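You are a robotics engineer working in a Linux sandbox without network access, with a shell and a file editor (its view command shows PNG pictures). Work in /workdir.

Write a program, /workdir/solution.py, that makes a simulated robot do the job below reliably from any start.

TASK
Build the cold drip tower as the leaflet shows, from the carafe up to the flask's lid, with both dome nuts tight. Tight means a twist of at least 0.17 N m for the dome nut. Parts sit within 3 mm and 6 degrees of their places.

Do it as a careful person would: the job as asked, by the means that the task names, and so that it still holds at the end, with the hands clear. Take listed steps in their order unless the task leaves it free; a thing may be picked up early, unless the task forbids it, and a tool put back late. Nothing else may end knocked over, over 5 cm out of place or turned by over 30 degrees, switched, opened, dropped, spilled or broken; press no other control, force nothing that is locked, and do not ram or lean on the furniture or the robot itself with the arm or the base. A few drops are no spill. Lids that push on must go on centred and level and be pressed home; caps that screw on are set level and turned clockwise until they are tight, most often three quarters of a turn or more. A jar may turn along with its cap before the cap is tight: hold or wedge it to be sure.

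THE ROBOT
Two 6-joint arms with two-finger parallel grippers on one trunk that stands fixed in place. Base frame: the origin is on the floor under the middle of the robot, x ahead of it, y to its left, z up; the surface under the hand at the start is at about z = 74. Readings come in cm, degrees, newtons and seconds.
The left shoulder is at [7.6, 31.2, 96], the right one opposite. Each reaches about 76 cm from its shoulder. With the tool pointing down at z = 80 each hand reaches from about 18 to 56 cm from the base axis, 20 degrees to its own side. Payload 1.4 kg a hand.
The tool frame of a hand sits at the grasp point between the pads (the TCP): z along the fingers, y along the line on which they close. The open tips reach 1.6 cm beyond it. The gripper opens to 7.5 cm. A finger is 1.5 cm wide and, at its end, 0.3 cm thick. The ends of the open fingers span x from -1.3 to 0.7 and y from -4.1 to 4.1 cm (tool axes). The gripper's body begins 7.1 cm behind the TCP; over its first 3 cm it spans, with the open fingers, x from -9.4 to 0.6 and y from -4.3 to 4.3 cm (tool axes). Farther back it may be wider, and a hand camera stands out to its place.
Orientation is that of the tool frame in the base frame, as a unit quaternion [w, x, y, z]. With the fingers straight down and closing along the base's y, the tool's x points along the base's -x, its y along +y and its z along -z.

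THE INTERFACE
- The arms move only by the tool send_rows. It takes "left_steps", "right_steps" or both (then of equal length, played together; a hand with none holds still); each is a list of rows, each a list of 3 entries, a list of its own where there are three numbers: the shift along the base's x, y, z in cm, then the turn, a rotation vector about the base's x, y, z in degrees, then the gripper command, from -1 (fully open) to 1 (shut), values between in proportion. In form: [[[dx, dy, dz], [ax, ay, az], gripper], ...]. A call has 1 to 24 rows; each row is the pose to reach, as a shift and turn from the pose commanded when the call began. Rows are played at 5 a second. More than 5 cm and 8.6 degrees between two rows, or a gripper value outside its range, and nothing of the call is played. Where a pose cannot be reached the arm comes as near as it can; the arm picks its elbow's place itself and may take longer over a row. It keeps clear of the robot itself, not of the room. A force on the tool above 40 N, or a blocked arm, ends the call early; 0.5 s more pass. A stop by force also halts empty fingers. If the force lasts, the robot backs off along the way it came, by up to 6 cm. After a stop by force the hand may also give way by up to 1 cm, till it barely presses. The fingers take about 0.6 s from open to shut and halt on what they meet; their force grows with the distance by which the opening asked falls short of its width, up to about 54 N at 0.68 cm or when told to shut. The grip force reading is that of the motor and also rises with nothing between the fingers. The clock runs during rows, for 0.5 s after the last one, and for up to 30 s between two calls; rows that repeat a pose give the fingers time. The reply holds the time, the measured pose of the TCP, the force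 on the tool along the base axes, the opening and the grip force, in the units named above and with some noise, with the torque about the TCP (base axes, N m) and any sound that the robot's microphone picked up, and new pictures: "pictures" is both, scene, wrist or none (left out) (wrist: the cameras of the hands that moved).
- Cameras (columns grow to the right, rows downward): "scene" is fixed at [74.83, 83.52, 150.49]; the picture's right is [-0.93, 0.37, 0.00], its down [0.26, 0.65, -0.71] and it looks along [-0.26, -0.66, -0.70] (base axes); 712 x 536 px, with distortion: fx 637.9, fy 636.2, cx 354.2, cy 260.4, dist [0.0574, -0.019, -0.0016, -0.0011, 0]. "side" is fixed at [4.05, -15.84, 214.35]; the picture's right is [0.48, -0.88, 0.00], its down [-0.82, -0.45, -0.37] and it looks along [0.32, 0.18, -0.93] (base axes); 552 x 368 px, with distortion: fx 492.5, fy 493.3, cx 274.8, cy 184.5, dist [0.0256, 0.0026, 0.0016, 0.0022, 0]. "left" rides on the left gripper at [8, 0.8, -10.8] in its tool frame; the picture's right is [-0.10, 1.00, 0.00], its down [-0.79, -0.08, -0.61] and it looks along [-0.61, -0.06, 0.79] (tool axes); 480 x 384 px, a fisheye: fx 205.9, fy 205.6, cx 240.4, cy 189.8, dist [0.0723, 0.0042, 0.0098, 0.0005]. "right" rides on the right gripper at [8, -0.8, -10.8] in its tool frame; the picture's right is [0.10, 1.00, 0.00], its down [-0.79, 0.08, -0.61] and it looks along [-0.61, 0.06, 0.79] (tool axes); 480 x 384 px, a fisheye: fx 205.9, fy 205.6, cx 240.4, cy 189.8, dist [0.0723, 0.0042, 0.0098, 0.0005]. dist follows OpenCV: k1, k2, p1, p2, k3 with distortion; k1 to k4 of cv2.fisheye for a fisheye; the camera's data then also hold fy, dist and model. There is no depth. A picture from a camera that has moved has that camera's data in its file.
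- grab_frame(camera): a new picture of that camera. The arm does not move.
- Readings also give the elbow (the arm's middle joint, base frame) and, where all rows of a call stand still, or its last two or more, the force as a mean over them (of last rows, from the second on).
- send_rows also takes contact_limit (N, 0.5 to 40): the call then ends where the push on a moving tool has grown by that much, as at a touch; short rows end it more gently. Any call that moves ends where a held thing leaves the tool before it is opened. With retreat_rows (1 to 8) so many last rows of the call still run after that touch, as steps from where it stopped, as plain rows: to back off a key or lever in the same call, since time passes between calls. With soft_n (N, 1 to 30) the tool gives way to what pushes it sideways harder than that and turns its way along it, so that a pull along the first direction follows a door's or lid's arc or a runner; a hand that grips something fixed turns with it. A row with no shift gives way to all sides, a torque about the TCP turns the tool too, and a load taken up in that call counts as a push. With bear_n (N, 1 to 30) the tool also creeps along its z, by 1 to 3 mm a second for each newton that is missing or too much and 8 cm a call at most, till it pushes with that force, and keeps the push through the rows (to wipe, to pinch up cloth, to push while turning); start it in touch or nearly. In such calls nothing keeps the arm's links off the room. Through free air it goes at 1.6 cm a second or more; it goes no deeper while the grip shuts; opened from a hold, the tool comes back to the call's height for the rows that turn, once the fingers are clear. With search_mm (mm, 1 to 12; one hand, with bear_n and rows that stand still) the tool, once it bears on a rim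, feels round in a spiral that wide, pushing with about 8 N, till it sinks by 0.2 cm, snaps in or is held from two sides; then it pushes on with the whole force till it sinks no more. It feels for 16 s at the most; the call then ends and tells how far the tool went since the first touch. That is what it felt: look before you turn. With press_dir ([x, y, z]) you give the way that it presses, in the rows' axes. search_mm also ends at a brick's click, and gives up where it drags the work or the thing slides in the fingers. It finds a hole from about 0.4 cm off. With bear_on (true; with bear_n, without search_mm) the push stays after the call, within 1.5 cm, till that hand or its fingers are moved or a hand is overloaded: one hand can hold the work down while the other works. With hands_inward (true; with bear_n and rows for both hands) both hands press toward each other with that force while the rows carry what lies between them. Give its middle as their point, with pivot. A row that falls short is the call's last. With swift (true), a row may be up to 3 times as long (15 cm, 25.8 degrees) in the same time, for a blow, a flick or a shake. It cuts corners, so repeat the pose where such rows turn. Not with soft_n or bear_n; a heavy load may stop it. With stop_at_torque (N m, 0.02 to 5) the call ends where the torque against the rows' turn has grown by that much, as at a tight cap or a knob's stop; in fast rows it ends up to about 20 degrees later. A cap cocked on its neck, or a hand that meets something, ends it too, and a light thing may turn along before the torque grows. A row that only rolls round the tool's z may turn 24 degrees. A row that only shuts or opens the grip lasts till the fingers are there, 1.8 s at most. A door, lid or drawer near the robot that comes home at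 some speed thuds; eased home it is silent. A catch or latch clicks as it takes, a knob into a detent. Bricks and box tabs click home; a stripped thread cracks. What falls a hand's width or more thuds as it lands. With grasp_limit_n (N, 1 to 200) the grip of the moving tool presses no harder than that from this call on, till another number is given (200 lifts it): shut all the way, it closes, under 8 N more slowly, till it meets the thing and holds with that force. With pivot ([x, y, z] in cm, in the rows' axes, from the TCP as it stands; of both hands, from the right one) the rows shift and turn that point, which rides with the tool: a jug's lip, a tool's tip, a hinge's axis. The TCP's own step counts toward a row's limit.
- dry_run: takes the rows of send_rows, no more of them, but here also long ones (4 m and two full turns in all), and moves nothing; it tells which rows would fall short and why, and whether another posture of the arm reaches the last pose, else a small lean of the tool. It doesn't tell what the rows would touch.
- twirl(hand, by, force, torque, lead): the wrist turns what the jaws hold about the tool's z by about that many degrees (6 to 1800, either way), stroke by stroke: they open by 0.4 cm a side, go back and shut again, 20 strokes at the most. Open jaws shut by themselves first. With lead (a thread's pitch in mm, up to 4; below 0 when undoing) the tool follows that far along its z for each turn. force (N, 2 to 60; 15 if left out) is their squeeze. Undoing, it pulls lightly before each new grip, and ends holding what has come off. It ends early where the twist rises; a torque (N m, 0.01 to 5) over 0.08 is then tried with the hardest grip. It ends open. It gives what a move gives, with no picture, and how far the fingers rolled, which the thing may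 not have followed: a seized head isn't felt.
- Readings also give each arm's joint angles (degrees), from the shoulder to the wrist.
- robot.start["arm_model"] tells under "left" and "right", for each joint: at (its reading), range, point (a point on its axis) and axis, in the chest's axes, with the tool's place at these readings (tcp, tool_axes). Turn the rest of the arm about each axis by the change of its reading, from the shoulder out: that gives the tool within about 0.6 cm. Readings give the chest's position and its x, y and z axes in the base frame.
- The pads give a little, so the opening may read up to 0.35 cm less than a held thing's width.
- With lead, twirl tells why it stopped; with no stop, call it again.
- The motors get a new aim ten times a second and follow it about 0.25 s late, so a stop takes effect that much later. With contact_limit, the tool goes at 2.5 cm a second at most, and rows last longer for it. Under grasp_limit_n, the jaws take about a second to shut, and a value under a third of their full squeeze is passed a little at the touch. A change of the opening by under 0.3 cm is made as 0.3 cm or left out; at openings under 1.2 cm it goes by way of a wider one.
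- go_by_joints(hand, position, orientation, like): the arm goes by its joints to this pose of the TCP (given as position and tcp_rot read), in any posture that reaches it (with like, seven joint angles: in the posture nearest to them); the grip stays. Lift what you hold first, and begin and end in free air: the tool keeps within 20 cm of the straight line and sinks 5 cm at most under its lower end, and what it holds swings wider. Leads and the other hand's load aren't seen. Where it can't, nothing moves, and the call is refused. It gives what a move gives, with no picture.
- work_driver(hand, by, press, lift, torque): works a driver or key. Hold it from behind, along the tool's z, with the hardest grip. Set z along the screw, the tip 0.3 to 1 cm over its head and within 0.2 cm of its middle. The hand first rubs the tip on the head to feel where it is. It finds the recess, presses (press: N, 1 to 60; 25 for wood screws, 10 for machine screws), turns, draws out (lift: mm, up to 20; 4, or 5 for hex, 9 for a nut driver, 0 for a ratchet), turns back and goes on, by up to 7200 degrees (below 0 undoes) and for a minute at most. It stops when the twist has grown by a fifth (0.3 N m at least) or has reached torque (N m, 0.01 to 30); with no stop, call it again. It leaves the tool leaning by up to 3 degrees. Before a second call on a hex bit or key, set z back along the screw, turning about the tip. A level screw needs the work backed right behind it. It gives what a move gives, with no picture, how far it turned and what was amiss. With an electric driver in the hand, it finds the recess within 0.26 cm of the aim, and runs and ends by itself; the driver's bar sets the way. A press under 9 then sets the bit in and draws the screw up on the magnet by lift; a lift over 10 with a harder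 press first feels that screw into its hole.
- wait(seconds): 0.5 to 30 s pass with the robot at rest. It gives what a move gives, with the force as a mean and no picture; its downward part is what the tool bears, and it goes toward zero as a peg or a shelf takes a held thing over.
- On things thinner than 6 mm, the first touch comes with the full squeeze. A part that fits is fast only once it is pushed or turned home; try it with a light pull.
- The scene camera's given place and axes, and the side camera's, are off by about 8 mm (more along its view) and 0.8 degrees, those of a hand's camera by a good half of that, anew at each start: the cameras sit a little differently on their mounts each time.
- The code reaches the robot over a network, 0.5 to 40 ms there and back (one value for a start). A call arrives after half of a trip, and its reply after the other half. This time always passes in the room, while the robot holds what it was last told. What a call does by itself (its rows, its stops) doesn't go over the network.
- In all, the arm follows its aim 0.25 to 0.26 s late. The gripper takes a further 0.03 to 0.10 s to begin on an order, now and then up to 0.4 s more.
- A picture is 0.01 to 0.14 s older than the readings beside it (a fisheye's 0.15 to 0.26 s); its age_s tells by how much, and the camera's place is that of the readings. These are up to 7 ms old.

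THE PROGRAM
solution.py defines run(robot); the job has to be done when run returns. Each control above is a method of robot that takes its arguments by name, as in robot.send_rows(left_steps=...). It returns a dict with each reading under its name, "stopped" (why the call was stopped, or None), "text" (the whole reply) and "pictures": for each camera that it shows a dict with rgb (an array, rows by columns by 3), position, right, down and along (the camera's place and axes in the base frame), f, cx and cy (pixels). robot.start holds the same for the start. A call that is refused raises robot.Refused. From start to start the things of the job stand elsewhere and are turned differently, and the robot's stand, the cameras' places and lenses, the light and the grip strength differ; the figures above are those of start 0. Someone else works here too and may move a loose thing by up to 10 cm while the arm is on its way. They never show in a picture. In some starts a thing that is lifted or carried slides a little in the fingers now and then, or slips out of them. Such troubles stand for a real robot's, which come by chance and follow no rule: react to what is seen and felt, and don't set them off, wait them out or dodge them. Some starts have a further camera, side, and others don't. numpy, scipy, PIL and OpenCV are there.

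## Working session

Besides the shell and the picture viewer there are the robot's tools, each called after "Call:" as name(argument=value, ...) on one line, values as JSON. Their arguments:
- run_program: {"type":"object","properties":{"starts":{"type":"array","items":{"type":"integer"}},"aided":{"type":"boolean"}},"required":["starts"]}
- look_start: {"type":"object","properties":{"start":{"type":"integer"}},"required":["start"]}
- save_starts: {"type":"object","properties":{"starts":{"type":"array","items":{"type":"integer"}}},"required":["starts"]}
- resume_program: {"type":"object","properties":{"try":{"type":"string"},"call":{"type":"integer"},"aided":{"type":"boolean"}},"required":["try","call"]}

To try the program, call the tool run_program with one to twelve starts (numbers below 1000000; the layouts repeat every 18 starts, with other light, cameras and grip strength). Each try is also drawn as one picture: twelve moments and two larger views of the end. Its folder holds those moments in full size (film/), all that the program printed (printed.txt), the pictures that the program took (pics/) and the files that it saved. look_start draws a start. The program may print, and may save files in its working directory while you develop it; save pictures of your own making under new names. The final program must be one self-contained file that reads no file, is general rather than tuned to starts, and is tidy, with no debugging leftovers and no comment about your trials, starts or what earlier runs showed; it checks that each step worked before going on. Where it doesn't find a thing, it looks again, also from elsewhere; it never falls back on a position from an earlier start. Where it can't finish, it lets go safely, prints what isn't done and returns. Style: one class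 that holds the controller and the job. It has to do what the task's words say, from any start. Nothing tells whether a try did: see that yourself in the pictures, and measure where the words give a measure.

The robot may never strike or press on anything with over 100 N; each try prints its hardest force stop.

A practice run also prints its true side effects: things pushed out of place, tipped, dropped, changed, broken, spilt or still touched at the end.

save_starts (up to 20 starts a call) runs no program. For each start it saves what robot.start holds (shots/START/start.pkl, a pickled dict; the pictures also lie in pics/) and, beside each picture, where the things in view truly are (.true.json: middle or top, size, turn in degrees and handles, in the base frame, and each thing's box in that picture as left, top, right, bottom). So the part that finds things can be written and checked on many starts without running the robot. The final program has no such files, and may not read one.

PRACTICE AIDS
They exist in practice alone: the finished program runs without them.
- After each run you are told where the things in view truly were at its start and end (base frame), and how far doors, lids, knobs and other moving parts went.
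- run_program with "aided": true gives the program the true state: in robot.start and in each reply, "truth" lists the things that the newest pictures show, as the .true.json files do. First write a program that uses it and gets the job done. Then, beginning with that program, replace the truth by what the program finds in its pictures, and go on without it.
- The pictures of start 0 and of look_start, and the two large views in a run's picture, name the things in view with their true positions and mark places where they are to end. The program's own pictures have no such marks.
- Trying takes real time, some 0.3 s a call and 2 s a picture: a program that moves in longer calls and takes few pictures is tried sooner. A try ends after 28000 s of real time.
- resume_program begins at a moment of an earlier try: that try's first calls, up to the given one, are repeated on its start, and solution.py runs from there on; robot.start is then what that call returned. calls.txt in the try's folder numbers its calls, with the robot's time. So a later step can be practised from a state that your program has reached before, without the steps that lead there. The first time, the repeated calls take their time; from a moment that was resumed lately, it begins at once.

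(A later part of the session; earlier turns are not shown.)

Call:
run_program(starts=[1010,200,201,202,203,204,205,206,208,210,212,214], aided=true)

```text
start 1010: the program ran to its end; ended at 1279 s after 853 calls; force stops 0; side effects: none; picture: runs/063_start1010/film.png
truly, at the start (base frame, cm): drip tower base middle [38.2, 8.0, 87.8], turned -140.0 degrees; small carafe middle [43.7, 44.9, 78.7], turned -95.0 degrees; drip collar middle [34.2, 45.8, 75.5], turned -95.0 degrees; tower shelf middle [48.9, -17.4, 76.1], turned -111.0 degrees; tower shelf middle [35.4, -20.7, 76.2], turned 82.0 degrees; spacer tube middle [29.6, -13.9, 79.6], turned -94.0 degrees; spacer tube middle [28.3, -33.8, 79.6], turned -94.0 degrees; grounds beaker middle [43.0, 36.5, 78.0], turned -95.0 degrees; stem filter middle [32.3, 39.0, 76.7], turned 59.0 degrees; spreader dish middle [32.8, 28.8, 75.2], turned -95.0 degrees; drip valve middle [27.5, -23.7, 76.4], turned -94.0 degrees; flask seal middle [24.4, 42.6, 75.5], turned -95.0 degrees; water flask middle [42.2, 28.0, 79.1], turned -95.0 degrees; flask lid middle [23.6, 33.6, 75.9], turned -95.0 degrees; dome nut middle [23.8, -16.0, 75.6], turned 86.0 degrees; dome nut middle [22.8, -31.0, 75.6], turned 86.0 degrees
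truly, at the end (base frame, cm): drip tower base middle [38.1, 3.0, 87.8], turned -178.0 degrees; small carafe middle [38.1, 3.0, 79.9], turned -169.0 degrees; drip collar middle [38.2, 3.0, 84.4], turned -152.0 degrees; tower shelf middle [38.0, 3.0, 88.1], turned 3.0 degrees; tower shelf middle [38.1, 3.1, 99.8], turned -178.0 degrees; spacer tube middle [30.3, 2.7, 93.9], turned -122.0 degrees; spacer tube middle [45.8, 3.4, 93.9], turned 17.0 degrees; grounds beaker middle [38.0, 3.1, 91.1], turned -134.0 degrees; stem filter middle [37.8, 3.0, 91.4], turned -45.0 degrees; spreader dish middle [38.0, 3.0, 94.9], turned -143.0 degrees; drip valve middle [38.1, 3.1, 100.2], turned -132.0 degrees; flask seal middle [38.1, 3.1, 101.9], turned 128.0 degrees; water flask middle [38.1, 3.1, 105.9], turned -132.0 degrees; flask lid middle [38.0, 3.1, 111.5], turned 133.0 degrees; dome nut middle [45.9, 3.4, 101.6], turned 118.0 degrees; dome nut middle [30.3, 2.7, 101.6], turned 59.0 degrees
Setback: the carafe is not where it was
The tower is built.
parts 15 wall 3224 cpu 226

start 200: the program ran to its end; ended at 1629 s after 1081 calls; force stops 0; side effects: none; picture: runs/063_start200/film.png
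truly, at the start (base frame, cm): drip tower base middle [38.2, 8.0, 87.8], turned -140.0 degrees; small carafe middle [43.7, 44.9, 78.7], turned -95.0 degrees; drip collar middle [34.2, 45.8, 75.5], turned -95.0 degrees; tower shelf middle [48.9, -17.4, 76.1], turned -111.0 degrees; tower shelf middle [35.4, -20.7, 76.2], turned 82.0 degrees; spacer tube middle [29.6, -13.9, 79.6], turned -94.0 degrees; spacer tube middle [28.3, -33.8, 79.6], turned -94.0 degrees; grounds beaker middle [43.0, 36.5, 78.0], turned -95.0 degrees; stem filter middle [32.3, 39.0, 76.7], turned 59.0 degrees; spreader dish middle [32.8, 28.8, 75.2], turned -95.0 degrees; drip valve middle [27.5, -23.7, 76.4], turned -94.0 degrees; flask seal middle [24.4, 42.6, 75.5], turned -95.0 degrees; water flask middle [42.2, 28.0, 79.1], turned -95.0 degrees; flask lid middle [23.6, 33.6, 75.9], turned -95.0 degrees; dome nut middle [23.8, -16.0, 75.6], turned 86.0 degrees; dome nut middle [22.8, -31.0, 75.6], turned 86.0 degrees
truly, at the end (base frame, cm): drip tower base middle [38.3, 4.5, 87.8], turned -169.0 degrees; small carafe middle [38.3, 4.5, 79.9], turned -160.0 degrees; drip collar middle [38.3, 4.4, 84.4], turned -149.0 degrees; tower shelf middle [38.2, 4.4, 88.1], turned 11.0 degrees; tower shelf middle [38.4, 4.5, 99.8], turned -169.0 degrees; spacer tube middle [30.7, 3.0, 93.9], turned -128.0 degrees; spacer tube middle [45.9, 6.0, 93.9], turned 12.0 degrees; grounds beaker middle [38.3, 4.4, 91.1], turned -127.0 degrees; stem filter middle [38.5, 4.4, 91.4], turned -40.0 degrees; spreader dish middle [38.3, 4.3, 94.9], turned -143.0 degrees; drip valve middle [38.3, 4.6, 100.2], turned -129.0 degrees; flask seal middle [38.3, 4.6, 101.9], turned 130.0 degrees; water flask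 middle [38.3, 4.6, 105.9], turned -131.0 degrees; flask lid middle [38.2, 4.6, 111.5], turned 133.0 degrees; dome nut middle [46.0, 6.0, 101.6], turned 125.0 degrees; dome nut middle [30.7, 2.9, 101.6], turned 98.0 degrees
Setback: the nut does not get tight
The tower is built.
parts 15 wall 4602 cpu 209

start 201: the program ran to its end; ended at 1198 s after 804 calls; force stops 0; side effects: none; picture: runs/063_start201/film.png
truly, at the start (base frame, cm): drip tower base middle [62.8, 3.7, 87.8], turned 0.0 degrees; small carafe middle [62.7, 40.1, 78.7], turned -89.0 degrees; drip collar middle [53.2, 39.8, 75.5], turned -89.0 degrees; tower shelf middle [67.8, -36.5, 76.0], turned 93.0 degrees; tower shelf middle [55.2, -29.1, 76.2], turned -90.0 degrees; spacer tube middle [48.0, -19.1, 79.6], turned -90.0 degrees; spacer tube middle [48.0, -39.1, 79.6], turned -90.0 degrees; grounds beaker middle [62.9, 31.6, 78.0], turned -89.0 degrees; stem filter middle [54.1, 30.1, 76.7], turned 95.0 degrees; spreader dish middle [53.6, 22.8, 75.2], turned -89.0 degrees; drip valve middle [46.5, -29.1, 76.4], turned -90.0 degrees; flask seal middle [43.8, 35.6, 75.5], turned -89.0 degrees; water flask middle [63.1, 23.1, 79.1], turned -89.0 degrees; flask lid middle [44.0, 26.6, 75.9], turned -89.0 degrees; dome nut middle [42.3, -21.6, 75.6], turned 90.0 degrees; dome nut middle [42.3, -36.6, 75.6], turned 90.0 degrees
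truly, at the end (base frame, cm): drip tower base middle [44.3, 0.8, 87.8], turned 84.0 degrees; small carafe middle [44.3, 0.7, 79.9], turned -91.0 degrees; drip collar middle [44.4, 0.7, 84.4], turned -105.0 degrees; tower shelf middle [44.3, 0.8, 99.8], turned 84.0 degrees; tower shelf middle [44.3, 0.8, 88.1], turned -96.0 degrees; spacer tube middle [43.5, -6.9, 93.9], turned -77.0 degrees; spacer tube middle [45.1, 8.5, 93.9], turned -37.0 degrees; grounds beaker middle [44.4, 0.7, 91.1], turned -67.0 degrees; stem filter middle [44.4, 0.8, 91.4], turned 67.0 degrees; spreader dish middle [44.5, 0.8, 94.9], turned -112.0 degrees; drip valve middle [44.3, 0.8, 100.2], turned -61.0 degrees; flask seal middle [44.3, 0.8, 101.9], turned -134.0 degrees; water flask middle [44.3, 0.8, 105.9], turned -117.0 degrees; flask lid middle [44.3, 0.7, 111.5], turned -119.0 degrees; dome nut middle [45.1, 8.5, 101.6], turned 80.0 degrees; dome nut middle [43.4, -7.0, 101.6], turned 100.0 degrees
The tower is built.
parts 15 wall 3126 cpu 159

start 202: the program ran to its end; ended at 1322 s after 857 calls; force stops 0; side effects: none; picture: runs/063_start202/film.png
truly, at the start (base frame, cm): drip tower base middle [43.0, 4.6, 87.8], turned 84.0 degrees; small carafe middle [46.5, 45.6, 78.7], turned -89.0 degrees; drip collar middle [37.0, 45.5, 75.5], turned -89.0 degrees; tower shelf middle [54.3, -20.3, 75.9], turned 100.0 degrees; tower shelf middle [41.3, -23.1, 76.2], turned -89.0 degrees; spacer tube middle [33.9, -13.3, 79.6], turned -89.0 degrees; spacer tube middle [34.3, -33.3, 79.6], turned -89.0 degrees; grounds beaker middle [46.7, 37.1, 78.0], turned -89.0 degrees; stem filter middle [37.2, 37.0, 76.7], turned -89.0 degrees; spreader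 dish middle [37.3, 28.5, 75.2], turned -89.0 degrees; drip valve middle [32.6, -23.3, 76.4], turned -89.0 degrees; flask seal middle [27.6, 41.3, 75.5], turned -89.0 degrees; water flask middle [46.8, 28.6, 79.1], turned -89.0 degrees; flask lid middle [27.7, 32.3, 75.9], turned -89.0 degrees; dome nut middle [28.2, -15.9, 75.6], turned 91.0 degrees; dome nut middle [28.6, -30.9, 75.6], turned 91.0 degrees
truly, at the end (base frame, cm): drip tower base middle [38.0, 3.2, 87.8], turned 13.0 degrees; small carafe middle [38.1, 3.1, 79.9], turned -159.0 degrees; drip collar middle [38.1, 3.1, 84.4], turned -166.0 degrees; tower shelf middle [38.0, 3.2, 99.8], turned -167.0 degrees; tower shelf middle [38.0, 3.2, 88.1], turned 13.0 degrees; spacer tube middle [30.4, 1.4, 93.9], turned -84.0 degrees; spacer tube middle [45.6, 5.0, 93.9], turned 8.0 degrees; grounds beaker middle [37.9, 3.1, 91.1], turned -127.0 degrees; stem filter middle [37.9, 3.1, 91.4], turned -140.0 degrees; spreader dish middle [38.0, 3.1, 94.9], turned 162.0 degrees; drip valve middle [38.0, 3.2, 100.2], turned -128.0 degrees; flask seal middle [38.0, 3.2, 101.9], turned 126.0 degrees; water flask middle [37.9, 3.2, 105.9], turned -130.0 degrees; flask lid middle [38.0, 3.2, 111.5], turned 131.0 degrees; dome nut middle [30.4, 1.4, 101.6], turned 86.0 degrees; dome nut middle [45.6, 5.0, 101.6], turned 106.0 degrees
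Setback: the nut is not where it was
Setback: the fingers missed the nut
Setback: the nut is not where it was
The tower is built.
parts 15 wall 3529 cpu 226

start 203: the program ran to its end; ended at 1288 s after 861 calls; force stops 0; side effects: none; picture: runs/063_start203/film.png
truly, at the start (base frame, cm): drip tower base middle [38.7, 12.9, 87.8], turned -148.0 degrees; small carafe middle [43.2, 50.1, 78.7], turned -95.0 degrees; drip collar middle [33.8, 51.0, 75.5], turned -95.0 degrees; tower shelf middle [48.0, -14.7, 76.1], turned -73.0 degrees; tower shelf middle [36.8, -18.6, 76.2], turned -87.0 degrees; spacer tube middle [29.1, -9.0, 79.6], turned -87.0 degrees; spacer tube middle [30.1, -28.9, 79.6], turned -87.0 degrees; grounds beaker middle [41.1, 42.5, 78.0], turned -24.0 degrees; stem filter middle [33.0, 42.6, 76.7], turned -95.0 degrees; spreader dish middle [32.2, 34.1, 75.2], turned -95.0 degrees; drip valve middle [28.1, -19.0, 76.4], turned -87.0 degrees; flask seal middle [23.9, 47.9, 75.5], turned -95.0 degrees; water flask middle [41.6, 33.2, 79.1], turned -95.0 degrees; flask lid middle [23.1, 39.0, 75.9], turned -95.0 degrees; dome nut middle [23.5, -11.8, 75.6], turned 93.0 degrees; dome nut middle [24.3, -26.7, 75.6], turned 93.0 degrees
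truly, at the end (base frame, cm): drip tower base middle [37.8, 6.5, 87.8], turned -177.0 degrees; small carafe middle [37.8, 6.5, 79.9], turned -143.0 degrees; drip collar middle [37.9, 6.4, 84.4], turned 160.0 degrees; tower shelf middle [37.8, 6.5, 99.8], turned 3.0 degrees; tower shelf middle [37.8, 6.5, 88.1], turned 3.0 degrees; spacer tube middle [30.0, 6.0, 93.9], turned -123.0 degrees; spacer tube middle [45.6, 6.9, 93.9], turned 4.0 degrees; grounds beaker middle [37.8, 6.5, 91.1], turned -89.0 degrees; stem filter middle [37.7, 6.4, 91.4], turned 153.0 degrees; spreader dish middle [37.8, 6.4, 94.9], turned -138.0 degrees; drip valve middle [37.8, 6.5, 100.2], turned -127.0 degrees; flask seal middle [37.8, 6.6, 102.0], turned 110.0 degrees; water flask middle [37.8, 6.7, 106.0], turned -133.0 degrees; flask lid middle [37.7, 6.7, 111.6], turned 131.0 degrees; dome nut middle [30.0, 6.1, 101.6], turned 118.0 degrees; dome nut middle [45.6, 6.8, 101.6], turned 77.0 degrees
The tower is built.
parts 15 wall 3420 cpu 221

start 204: the program ran to its end; ended at 1230 s after 822 calls; force stops 0; side effects: none; picture: runs/063_start204/film.png
truly, at the start (base frame, cm): drip tower base middle [50.1, 11.5, 87.8], turned -142.0 degrees; small carafe middle [57.6, 49.7, 78.7], turned -88.0 degrees; drip collar middle [48.1, 49.3, 75.5], turned -88.0 degrees; tower shelf middle [64.1, -21.1, 76.1], turned -98.0 degrees; tower shelf middle [52.2, -18.9, 76.2], turned -98.0 degrees; spacer tube middle [46.4, -8.0, 79.6], turned -98.0 degrees; spacer tube middle [43.7, -27.8, 79.6], turned -98.0 degrees; grounds beaker middle [57.9, 41.2, 78.0], turned -88.0 degrees; stem filter middle [46.8, 41.1, 76.7], turned 152.0 degrees; spreader dish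 middle [48.8, 32.3, 75.2], turned -88.0 degrees; drip valve middle [43.6, -17.7, 76.4], turned -98.0 degrees; flask seal middle [38.8, 44.9, 75.5], turned -88.0 degrees; water flask middle [58.3, 32.7, 79.1], turned -88.0 degrees; flask lid middle [39.1, 36.0, 75.9], turned -88.0 degrees; dome nut middle [40.4, -9.7, 75.6], turned 82.0 degrees; dome nut middle [38.4, -24.5, 75.6], turned 82.0 degrees
truly, at the end (base frame, cm): drip tower base middle [39.4, 10.6, 87.8], turned -95.0 degrees; small carafe middle [39.4, 10.6, 79.9], turned -96.0 degrees; drip collar middle [39.5, 10.6, 84.4], turned -98.0 degrees; tower shelf middle [39.4, 10.6, 99.8], turned -95.0 degrees; tower shelf middle [39.4, 10.5, 88.1], turned -95.0 degrees; spacer tube middle [40.2, 18.3, 93.9], turned -128.0 degrees; spacer tube middle [38.7, 2.9, 93.9], turned -60.0 degrees; grounds beaker middle [39.5, 10.6, 91.1], turned -69.0 degrees; stem filter middle [39.6, 10.6, 91.4], turned 113.0 degrees; spreader dish middle [39.6, 10.6, 94.9], turned -114.0 degrees; drip valve middle [39.4, 10.6, 100.2], turned -79.0 degrees; flask seal middle [39.4, 10.6, 101.9], turned -154.0 degrees; water flask middle [39.4, 10.6, 105.9], turned -122.0 degrees; flask lid middle [39.4, 10.6, 111.5], turned -131.0 degrees; dome nut middle [40.1, 18.4, 101.6], turned 40.0 degrees; dome nut middle [38.7, 2.8, 101.6], turned 96.0 degrees
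The tower is built.
parts 15 wall 3127 cpu 203

start 205: the program ran to its end; ended at 535 s after 354 calls; force stops 0; side effects: none; picture: runs/063_start205/film.png
truly, at the start (base frame, cm): drip tower base middle [62.3, 8.3, 87.8], turned 147.0 degrees; small carafe middle [63.8, 44.7, 78.7], turned -90.0 degrees; drip collar middle [54.3, 44.7, 75.5], turned -90.0 degrees; tower shelf middle [69.4, -19.1, 75.9], turned -92.0 degrees; tower shelf middle [56.1, -23.0, 76.2], turned -92.0 degrees; spacer tube middle [49.3, -12.7, 79.6], turned -92.0 degrees; spacer tube middle [48.5, -32.7, 79.6], turned -92.0 degrees; grounds beaker middle [63.8, 36.2, 78.0], turned -90.0 degrees; stem filter middle [52.7, 38.4, 76.7], turned -84.0 degrees; spreader dish middle [54.3, 27.7, 75.2], turned -90.0 degrees; drip valve middle [47.4, -22.6, 76.4], turned -92.0 degrees; flask seal middle [44.8, 40.7, 75.5], turned -90.0 degrees; water flask middle [63.8, 27.7, 79.1], turned -90.0 degrees; flask lid middle [44.8, 31.7, 75.9], turned -90.0 degrees; dome nut middle [43.5, -15.0, 75.6], turned 88.0 degrees; dome nut middle [42.9, -30.0, 75.6], turned 88.0 degrees
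truly, at the end (base frame, cm): drip tower base middle [45.3, 2.7, 87.8], turned 90.0 degrees; small carafe middle [45.3, 2.6, 79.9], turned -82.0 degrees; drip collar middle [45.4, 2.6, 84.4], turned -68.0 degrees; tower shelf middle [69.4, -19.1, 75.9], turned -92.0 degrees; tower shelf middle [45.3, 2.7, 88.1], turned -90.0 degrees; spacer tube middle [45.2, 10.5, 93.9], turned -79.0 degrees; spacer tube middle [42.4, -32.5, 75.7], turned -100.0 degrees; grounds beaker middle [45.3, 2.7, 91.1], turned -56.0 degrees; stem filter middle [45.2, 2.8, 91.4], turned -121.0 degrees; spreader dish middle [45.3, 2.8, 94.9], turned -89.0 degrees; drip valve middle [47.3, -22.7, 76.4], turned -92.0 degrees; flask seal middle [44.8, 40.7, 75.5], turned -90.0 degrees; water flask middle [63.8, 27.7, 79.1], turned -90.0 degrees; flask lid middle [44.8, 31.7, 75.9], turned -90.0 degrees; dome nut middle [43.4, -15.0, 75.6], turned 88.0 degrees; dome nut middle [42.8, -30.0, 75.6], turned 88.0 degrees
Setback: stopped in row 6 (right hand): the held thing left the tool; the commanded pose is now the measured one
Setback: no hand can take the spacer to its place
Setback: no hand can take the spacer to its place
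Setback: no hand can take the spacer to its place
Setback: no hand can take the spacer to its place
Setback: no hand can take the spacer to its place
Setback: no hand can take the spacer to its place
Setback: no hand can take the spacer to its place
Stopped: no hand can take the spacer to its place. Not done: spacer, shelf, nut, nut, valve, seal, flask, lid
parts 7 wall 1158 cpu 147

start 206: the program ran to its end; ended at 1159 s after 802 calls; force stops 0; side effects: none; picture: runs/063_start206/film.png
truly, at the start (base frame, cm): drip tower base middle [46.7, 6.1, 87.8], turned -109.0 degrees; small carafe middle [47.5, 45.4, 78.7], turned -94.0 degrees; drip collar middle [38.0, 46.2, 75.5], turned -94.0 degrees; tower shelf middle [54.0, -27.9, 75.8], turned 74.0 degrees; tower shelf middle [40.7, -23.4, 76.2], turned -96.0 degrees; spacer tube middle [34.6, -12.6, 79.6], turned -96.0 degrees; spacer tube middle [32.4, -32.5, 79.6], turned -96.0 degrees; grounds beaker middle [46.8, 37.0, 78.0], turned -94.0 degrees; stem filter middle [38.9, 36.9, 76.7], turned 12.0 degrees; spreader dish middle [36.7, 29.2, 75.2], turned -94.0 degrees; drip valve middle [32.0, -22.4, 76.4], turned -96.0 degrees; flask seal middle [28.2, 42.9, 75.5], turned -94.0 degrees; water flask middle [46.2, 28.5, 79.1], turned -94.0 degrees; flask lid middle [27.5, 33.9, 75.9], turned -94.0 degrees; dome nut middle [28.7, -14.5, 75.6], turned 84.0 degrees; dome nut middle [27.0, -29.4, 75.6], turned 84.0 degrees
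truly, at the end (base frame, cm): drip tower base middle [40.7, 4.8, 87.8], turned -99.0 degrees; small carafe middle [40.7, 4.8, 79.9], turned -90.0 degrees; drip collar middle [40.8, 4.7, 84.4], turned -109.0 degrees; tower shelf middle [40.8, 4.8, 99.8], turned 81.0 degrees; tower shelf middle [40.8, 4.8, 88.1], turned -100.0 degrees; spacer tube middle [42.0, 12.4, 93.9], turned -100.0 degrees; spacer tube middle [39.5, -2.9, 93.9], turned -1.0 degrees; grounds beaker middle [40.8, 4.8, 91.1], turned -72.0 degrees; stem filter middle [41.0, 4.7, 91.4], turned -25.0 degrees; spreader dish middle [40.9, 4.8, 94.9], turned -110.0 degrees; drip valve middle [40.7, 4.9, 100.2], turned -125.0 degrees; flask seal middle [40.7, 4.8, 101.9], turned 139.0 degrees; water flask middle [40.8, 4.9, 105.9], turned -132.0 degrees; flask lid middle [40.7, 4.9, 111.5], turned 140.0 degrees; dome nut middle [42.0, 12.5, 101.6], turned 100.0 degrees; dome nut middle [39.5, -2.9, 101.6], turned 8.0 degrees
Setback: the seal is not to be seen where it should be
The tower is built.
parts 15 wall 2974 cpu 173

start 208: the program ran to its end; ended at 1277 s after 893 calls; force stops 0; side effects: none; picture: runs/063_start208/film.png
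truly, at the start (base frame, cm): drip tower base middle [46.7, 10.6, 87.8], turned 175.0 degrees; small carafe middle [58.0, 44.0, 78.7], turned -89.0 degrees; drip collar middle [50.8, 46.4, 75.5], turned -72.0 degrees; tower shelf middle [65.3, -28.5, 75.8], turned 65.0 degrees; tower shelf middle [51.5, -23.8, 76.2], turned -90.0 degrees; spacer tube middle [44.3, -13.8, 79.6], turned -90.0 degrees; spacer tube middle [44.3, -33.8, 79.6], turned -90.0 degrees; grounds beaker middle [58.2, 35.5, 78.0], turned -89.0 degrees; stem filter middle [48.7, 35.3, 76.7], turned -89.0 degrees; spreader dish middle [48.9, 26.8, 75.2], turned -89.0 degrees; drip valve middle [42.8, -23.8, 76.4], turned -90.0 degrees; flask seal middle [39.1, 39.6, 75.5], turned -89.0 degrees; water flask middle [58.4, 27.0, 79.1], turned -89.0 degrees; flask lid middle [39.3, 30.6, 75.9], turned -89.0 degrees; dome nut middle [38.6, -16.3, 75.6], turned 90.0 degrees; dome nut middle [38.6, -31.3, 75.6], turned 90.0 degrees
truly, at the end (base frame, cm): drip tower base middle [39.4, 4.0, 87.8], turned 92.0 degrees; small carafe middle [39.4, 4.0, 79.9], turned -94.0 degrees; drip collar middle [39.4, 4.0, 84.4], turned -82.0 degrees; tower shelf middle [39.4, 4.1, 99.8], turned 92.0 degrees; tower shelf middle [39.5, 4.0, 88.1], turned -88.0 degrees; spacer tube middle [39.1, 11.8, 93.9], turned -55.0 degrees; spacer tube middle [39.7, -3.7, 93.9], turned -33.0 degrees; grounds beaker middle [39.6, 4.1, 91.1], turned -65.0 degrees; stem filter middle [39.5, 4.0, 91.4], turned -125.0 degrees; spreader dish middle [39.7, 4.0, 94.9], turned -108.0 degrees; drip valve middle [39.4, 4.1, 100.2], turned -81.0 degrees; flask seal middle [39.5, 4.1, 102.0], turned -149.0 degrees; water flask middle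 [39.4, 4.1, 105.9], turned -114.0 degrees; flask lid middle [39.4, 4.1, 111.6], turned -143.0 degrees; dome nut middle [39.1, 11.8, 101.6], turned 58.0 degrees; dome nut middle [39.7, -3.7, 101.6], turned 109.0 degrees
Setback: the beaker is not in the hand as it should be
Setback: stopped in row 6 (right hand): the held thing left the tool; the commanded pose is now the measured one
The tower is built.
parts 15 wall 3297 cpu 198

start 210: the program ran to its end; ended at 1501 s after 1011 calls; force stops 0; side effects: none; picture: runs/063_start210/film.png
truly, at the start (base frame, cm): drip tower base middle [39.5, 4.7, 87.8], turned -124.0 degrees; small carafe middle [48.8, 44.7, 78.7], turned -90.0 degrees; drip collar middle [39.3, 44.7, 75.5], turned -90.0 degrees; tower shelf middle [52.9, -29.0, 76.0], turned -77.0 degrees; tower shelf middle [41.5, -23.8, 76.2], turned -90.0 degrees; spacer tube middle [34.3, -13.8, 79.6], turned -90.0 degrees; spacer tube middle [34.3, -33.8, 79.6], turned -90.0 degrees; grounds beaker middle [48.8, 36.2, 78.0], turned -90.0 degrees; stem filter middle [39.3, 36.2, 76.7], turned -90.0 degrees; spreader dish middle [39.3, 27.7, 75.2], turned -90.0 degrees; drip valve middle [32.8, -23.8, 76.4], turned -90.0 degrees; flask seal middle [29.8, 40.7, 75.5], turned -90.0 degrees; water flask middle [48.8, 27.7, 79.1], turned -90.0 degrees; flask lid middle [29.8, 31.7, 75.9], turned -90.0 degrees; dome nut middle [28.6, -16.3, 75.6], turned 90.0 degrees; dome nut middle [28.6, -31.3, 75.6], turned 90.0 degrees
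truly, at the end (base frame, cm): drip tower base middle [38.2, 1.8, 87.8], turned -173.0 degrees; small carafe middle [38.2, 1.9, 79.9], turned -166.0 degrees; drip collar middle [38.3, 1.8, 84.4], turned -159.0 degrees; tower shelf middle [38.2, 1.9, 99.8], turned -173.0 degrees; tower shelf middle [38.2, 1.9, 88.1], turned 7.0 degrees; spacer tube middle [46.0, 2.8, 93.9], turned -100.0 degrees; spacer tube middle [30.5, 1.0, 93.9], turned 17.0 degrees; grounds beaker middle [38.1, 1.9, 91.1], turned -130.0 degrees; stem filter middle [38.0, 1.8, 91.4], turned -137.0 degrees; spreader dish middle [38.1, 1.8, 94.9], turned 169.0 degrees; drip valve middle [32.7, -23.8, 76.4], turned -90.0 degrees; flask seal middle [29.8, 40.7, 75.5], turned -90.0 degrees; water flask middle [48.8, 27.7, 79.1], turned -90.0 degrees; flask lid middle [29.8, 31.7, 75.9], turned -90.0 degrees; dome nut middle [46.0, 2.8, 101.6], turned 69.0 degrees; dome nut middle [37.5, 1.8, 95.5], turned 91.0 degrees
Setback: the nut does not get tight
Setback: stopped in row 6 (left hand): the held thing left the tool; the commanded pose is now the measured one
Setback: the fingers missed the nut
Setback: the nut has moved
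Setback: no hand can take the nut to its place
Setback: no hand can take the nut to its place
Setback: the nut is not where it was
Setback: no hand can take the nut to its place
Setback: the nut is not where it was
Stopped: the nut is not where it was. Not done: nut, valve, seal, flask, lid
parts 10 wall 4223 cpu 252

start 212: the program ran to its end; ended at 1280 s after 835 calls; force stops 0; side effects: none; picture: runs/063_start212/film.png
truly, at the start (base frame, cm): drip tower base middle [35.1, 12.2, 87.8], turned 151.0 degrees; small carafe middle [42.9, 52.1, 78.7], turned -87.0 degrees; drip collar middle [35.5, 51.0, 75.5], turned 103.0 degrees; tower shelf middle [37.5, -3.6, 75.4], turned 0.0 degrees; tower shelf middle [36.5, -18.8, 76.2], turned -90.0 degrees; spacer tube middle [29.3, -8.8, 79.6], turned -90.0 degrees; spacer tube middle [29.3, -28.8, 79.6], turned -90.0 degrees; grounds beaker middle [43.3, 43.6, 78.0], turned -87.0 degrees; stem filter middle [33.8, 43.2, 76.7], turned -87.0 degrees; spreader dish middle [34.2, 34.7, 75.2], turned -87.0 degrees; drip valve middle [27.8, -18.8, 76.4], turned -90.0 degrees; flask seal middle [24.1, 47.2, 75.5], turned -87.0 degrees; water flask middle [43.7, 35.1, 79.1], turned -87.0 degrees; flask lid middle [24.6, 38.2, 75.9], turned -87.0 degrees; dome nut middle [23.6, -11.3, 75.6], turned 90.0 degrees; dome nut middle [23.6, -26.3, 75.6], turned 90.0 degrees
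truly, at the end (base frame, cm): drip tower base middle [35.1, 12.2, 87.8], turned 151.0 degrees; small carafe middle [35.1, 12.3, 79.9], turned -22.0 degrees; drip collar middle [35.0, 12.2, 84.4], turned 12.0 degrees; tower shelf middle [35.1, 12.3, 99.8], turned -29.0 degrees; tower shelf middle [35.2, 12.2, 88.1], turned -29.0 degrees; spacer tube middle [28.3, 16.0, 93.9], turned -104.0 degrees; spacer tube middle [41.9, 8.5, 93.9], turned 21.0 degrees; grounds beaker middle [35.1, 12.1, 91.1], turned 134.0 degrees; stem filter middle [35.2, 12.1, 91.4], turned 174.0 degrees; spreader dish middle [35.2, 12.2, 94.9], turned 139.0 degrees; drip valve middle [35.2, 12.2, 100.2], turned -140.0 degrees; flask seal middle [35.2, 12.2, 101.9], turned 138.0 degrees; water flask middle [35.2, 12.3, 105.9], turned -126.0 degrees; flask lid middle [35.3, 12.3, 111.5], turned 141.0 degrees; dome nut middle [42.0, 8.5, 101.6], turned 6.0 degrees; dome nut middle [28.3, 16.0, 101.6], turned 32.0 degrees
Setback: the beaker is not where it was
The tower is built.
parts 15 wall 3355 cpu 270

start 214: the program ran to its end; ended at 1282 s after 846 calls; force stops 0; side effects: none; picture: runs/063_start214/film.png
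truly, at the start (base frame, cm): drip tower base middle [39.9, 7.9, 87.8], turned 133.0 degrees; small carafe middle [42.9, 48.2, 78.7], turned 108.0 degrees; drip collar middle [33.4, 46.6, 75.5], turned -87.0 degrees; tower shelf middle [47.1, -17.1, 76.1], turned 85.0 degrees; tower shelf middle [38.1, -26.5, 76.0], turned 87.0 degrees; spacer tube middle [28.2, -14.1, 79.6], turned -92.0 degrees; spacer tube middle [27.6, -34.0, 79.6], turned -92.0 degrees; grounds beaker middle [43.3, 38.6, 78.0], turned -87.0 degrees; stem filter middle [33.8, 38.1, 76.7], turned -87.0 degrees; spreader dish middle [34.3, 29.6, 75.2], turned -87.0 degrees; drip valve middle [26.4, -24.0, 76.4], turned -92.0 degrees; flask seal middle [24.1, 42.2, 75.5], turned -87.0 degrees; water flask middle [43.7, 30.1, 79.1], turned -87.0 degrees; flask lid middle [24.6, 33.2, 75.9], turned -87.0 degrees; dome nut middle [22.4, -16.4, 75.6], turned 88.0 degrees; dome nut middle [22.0, -31.4, 75.6], turned 88.0 degrees
truly, at the end (base frame, cm): drip tower base middle [39.9, 7.9, 87.8], turned 133.0 degrees; small carafe middle [39.9, 7.9, 79.9], turned 151.0 degrees; drip collar middle [39.9, 7.9, 84.4], turned -47.0 degrees; tower shelf middle [40.0, 7.9, 99.8], turned 133.0 degrees; tower shelf middle [39.8, 7.9, 88.1], turned 133.0 degrees; spacer tube middle [34.5, 13.5, 93.9], turned -118.0 degrees; spacer tube middle [45.3, 2.3, 93.9], turned 29.0 degrees; grounds beaker middle [39.8, 7.9, 91.1], turned -25.0 degrees; stem filter middle [39.8, 8.0, 91.4], turned -99.0 degrees; spreader dish middle [39.8, 8.0, 94.9], turned -85.0 degrees; drip valve middle [40.0, 7.9, 100.2], turned -143.0 degrees; flask seal middle [40.0, 7.9, 102.0], turned 148.0 degrees; water flask middle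 [40.0, 8.0, 106.0], turned -116.0 degrees; flask lid middle [39.9, 8.1, 111.6], turned 146.0 degrees; dome nut middle [45.2, 2.2, 101.6], turned -150.0 degrees; dome nut middle [34.5, 13.6, 101.6], turned 34.0 degrees
Setback: the nut is not where it was
The tower is built.
parts 15 wall 3330 cpu 204
```

```bash
cd /workdir; ls; ls runs | tail -15; wc -l dev/job.py dev/plan.py dev/vision.py; cat lg.sh
```

```text
dev
final.py
go.sh
lg.sh
mk.py
pics
runs
shots
solution.py
start0
tr.sh
v
060_start1011
061_start79
062_start79
063_start1010
063_start200
063_start201
063_start202
063_start203
063_start204
063_start205
063_start206
063_start208
063_start210
063_start212
063_start214
  1272 dev/job.py
   657 dev/plan.py
   341 dev/vision.py
  2270 total
#!/bin/bash
# lg.sh run [from-pattern] : short log
f=$(ls -d /workdir/runs/${1}*/ | head -1)log.txt
[ -d /workdir/runs/$1 ] && f=/workdir/runs/$1/log.txt
grep -v -e "${X:- look }" -e '^  File' -e '^    ' -e 'joints allow' -e 'head pan' -e 'stops so far' -e 'REPLY stopped' $f | sed -n "/${2:-.}/,\$p" | sed 's/  */ /g; s/\[ /[/g' | cut -c1-${W:-190}
```

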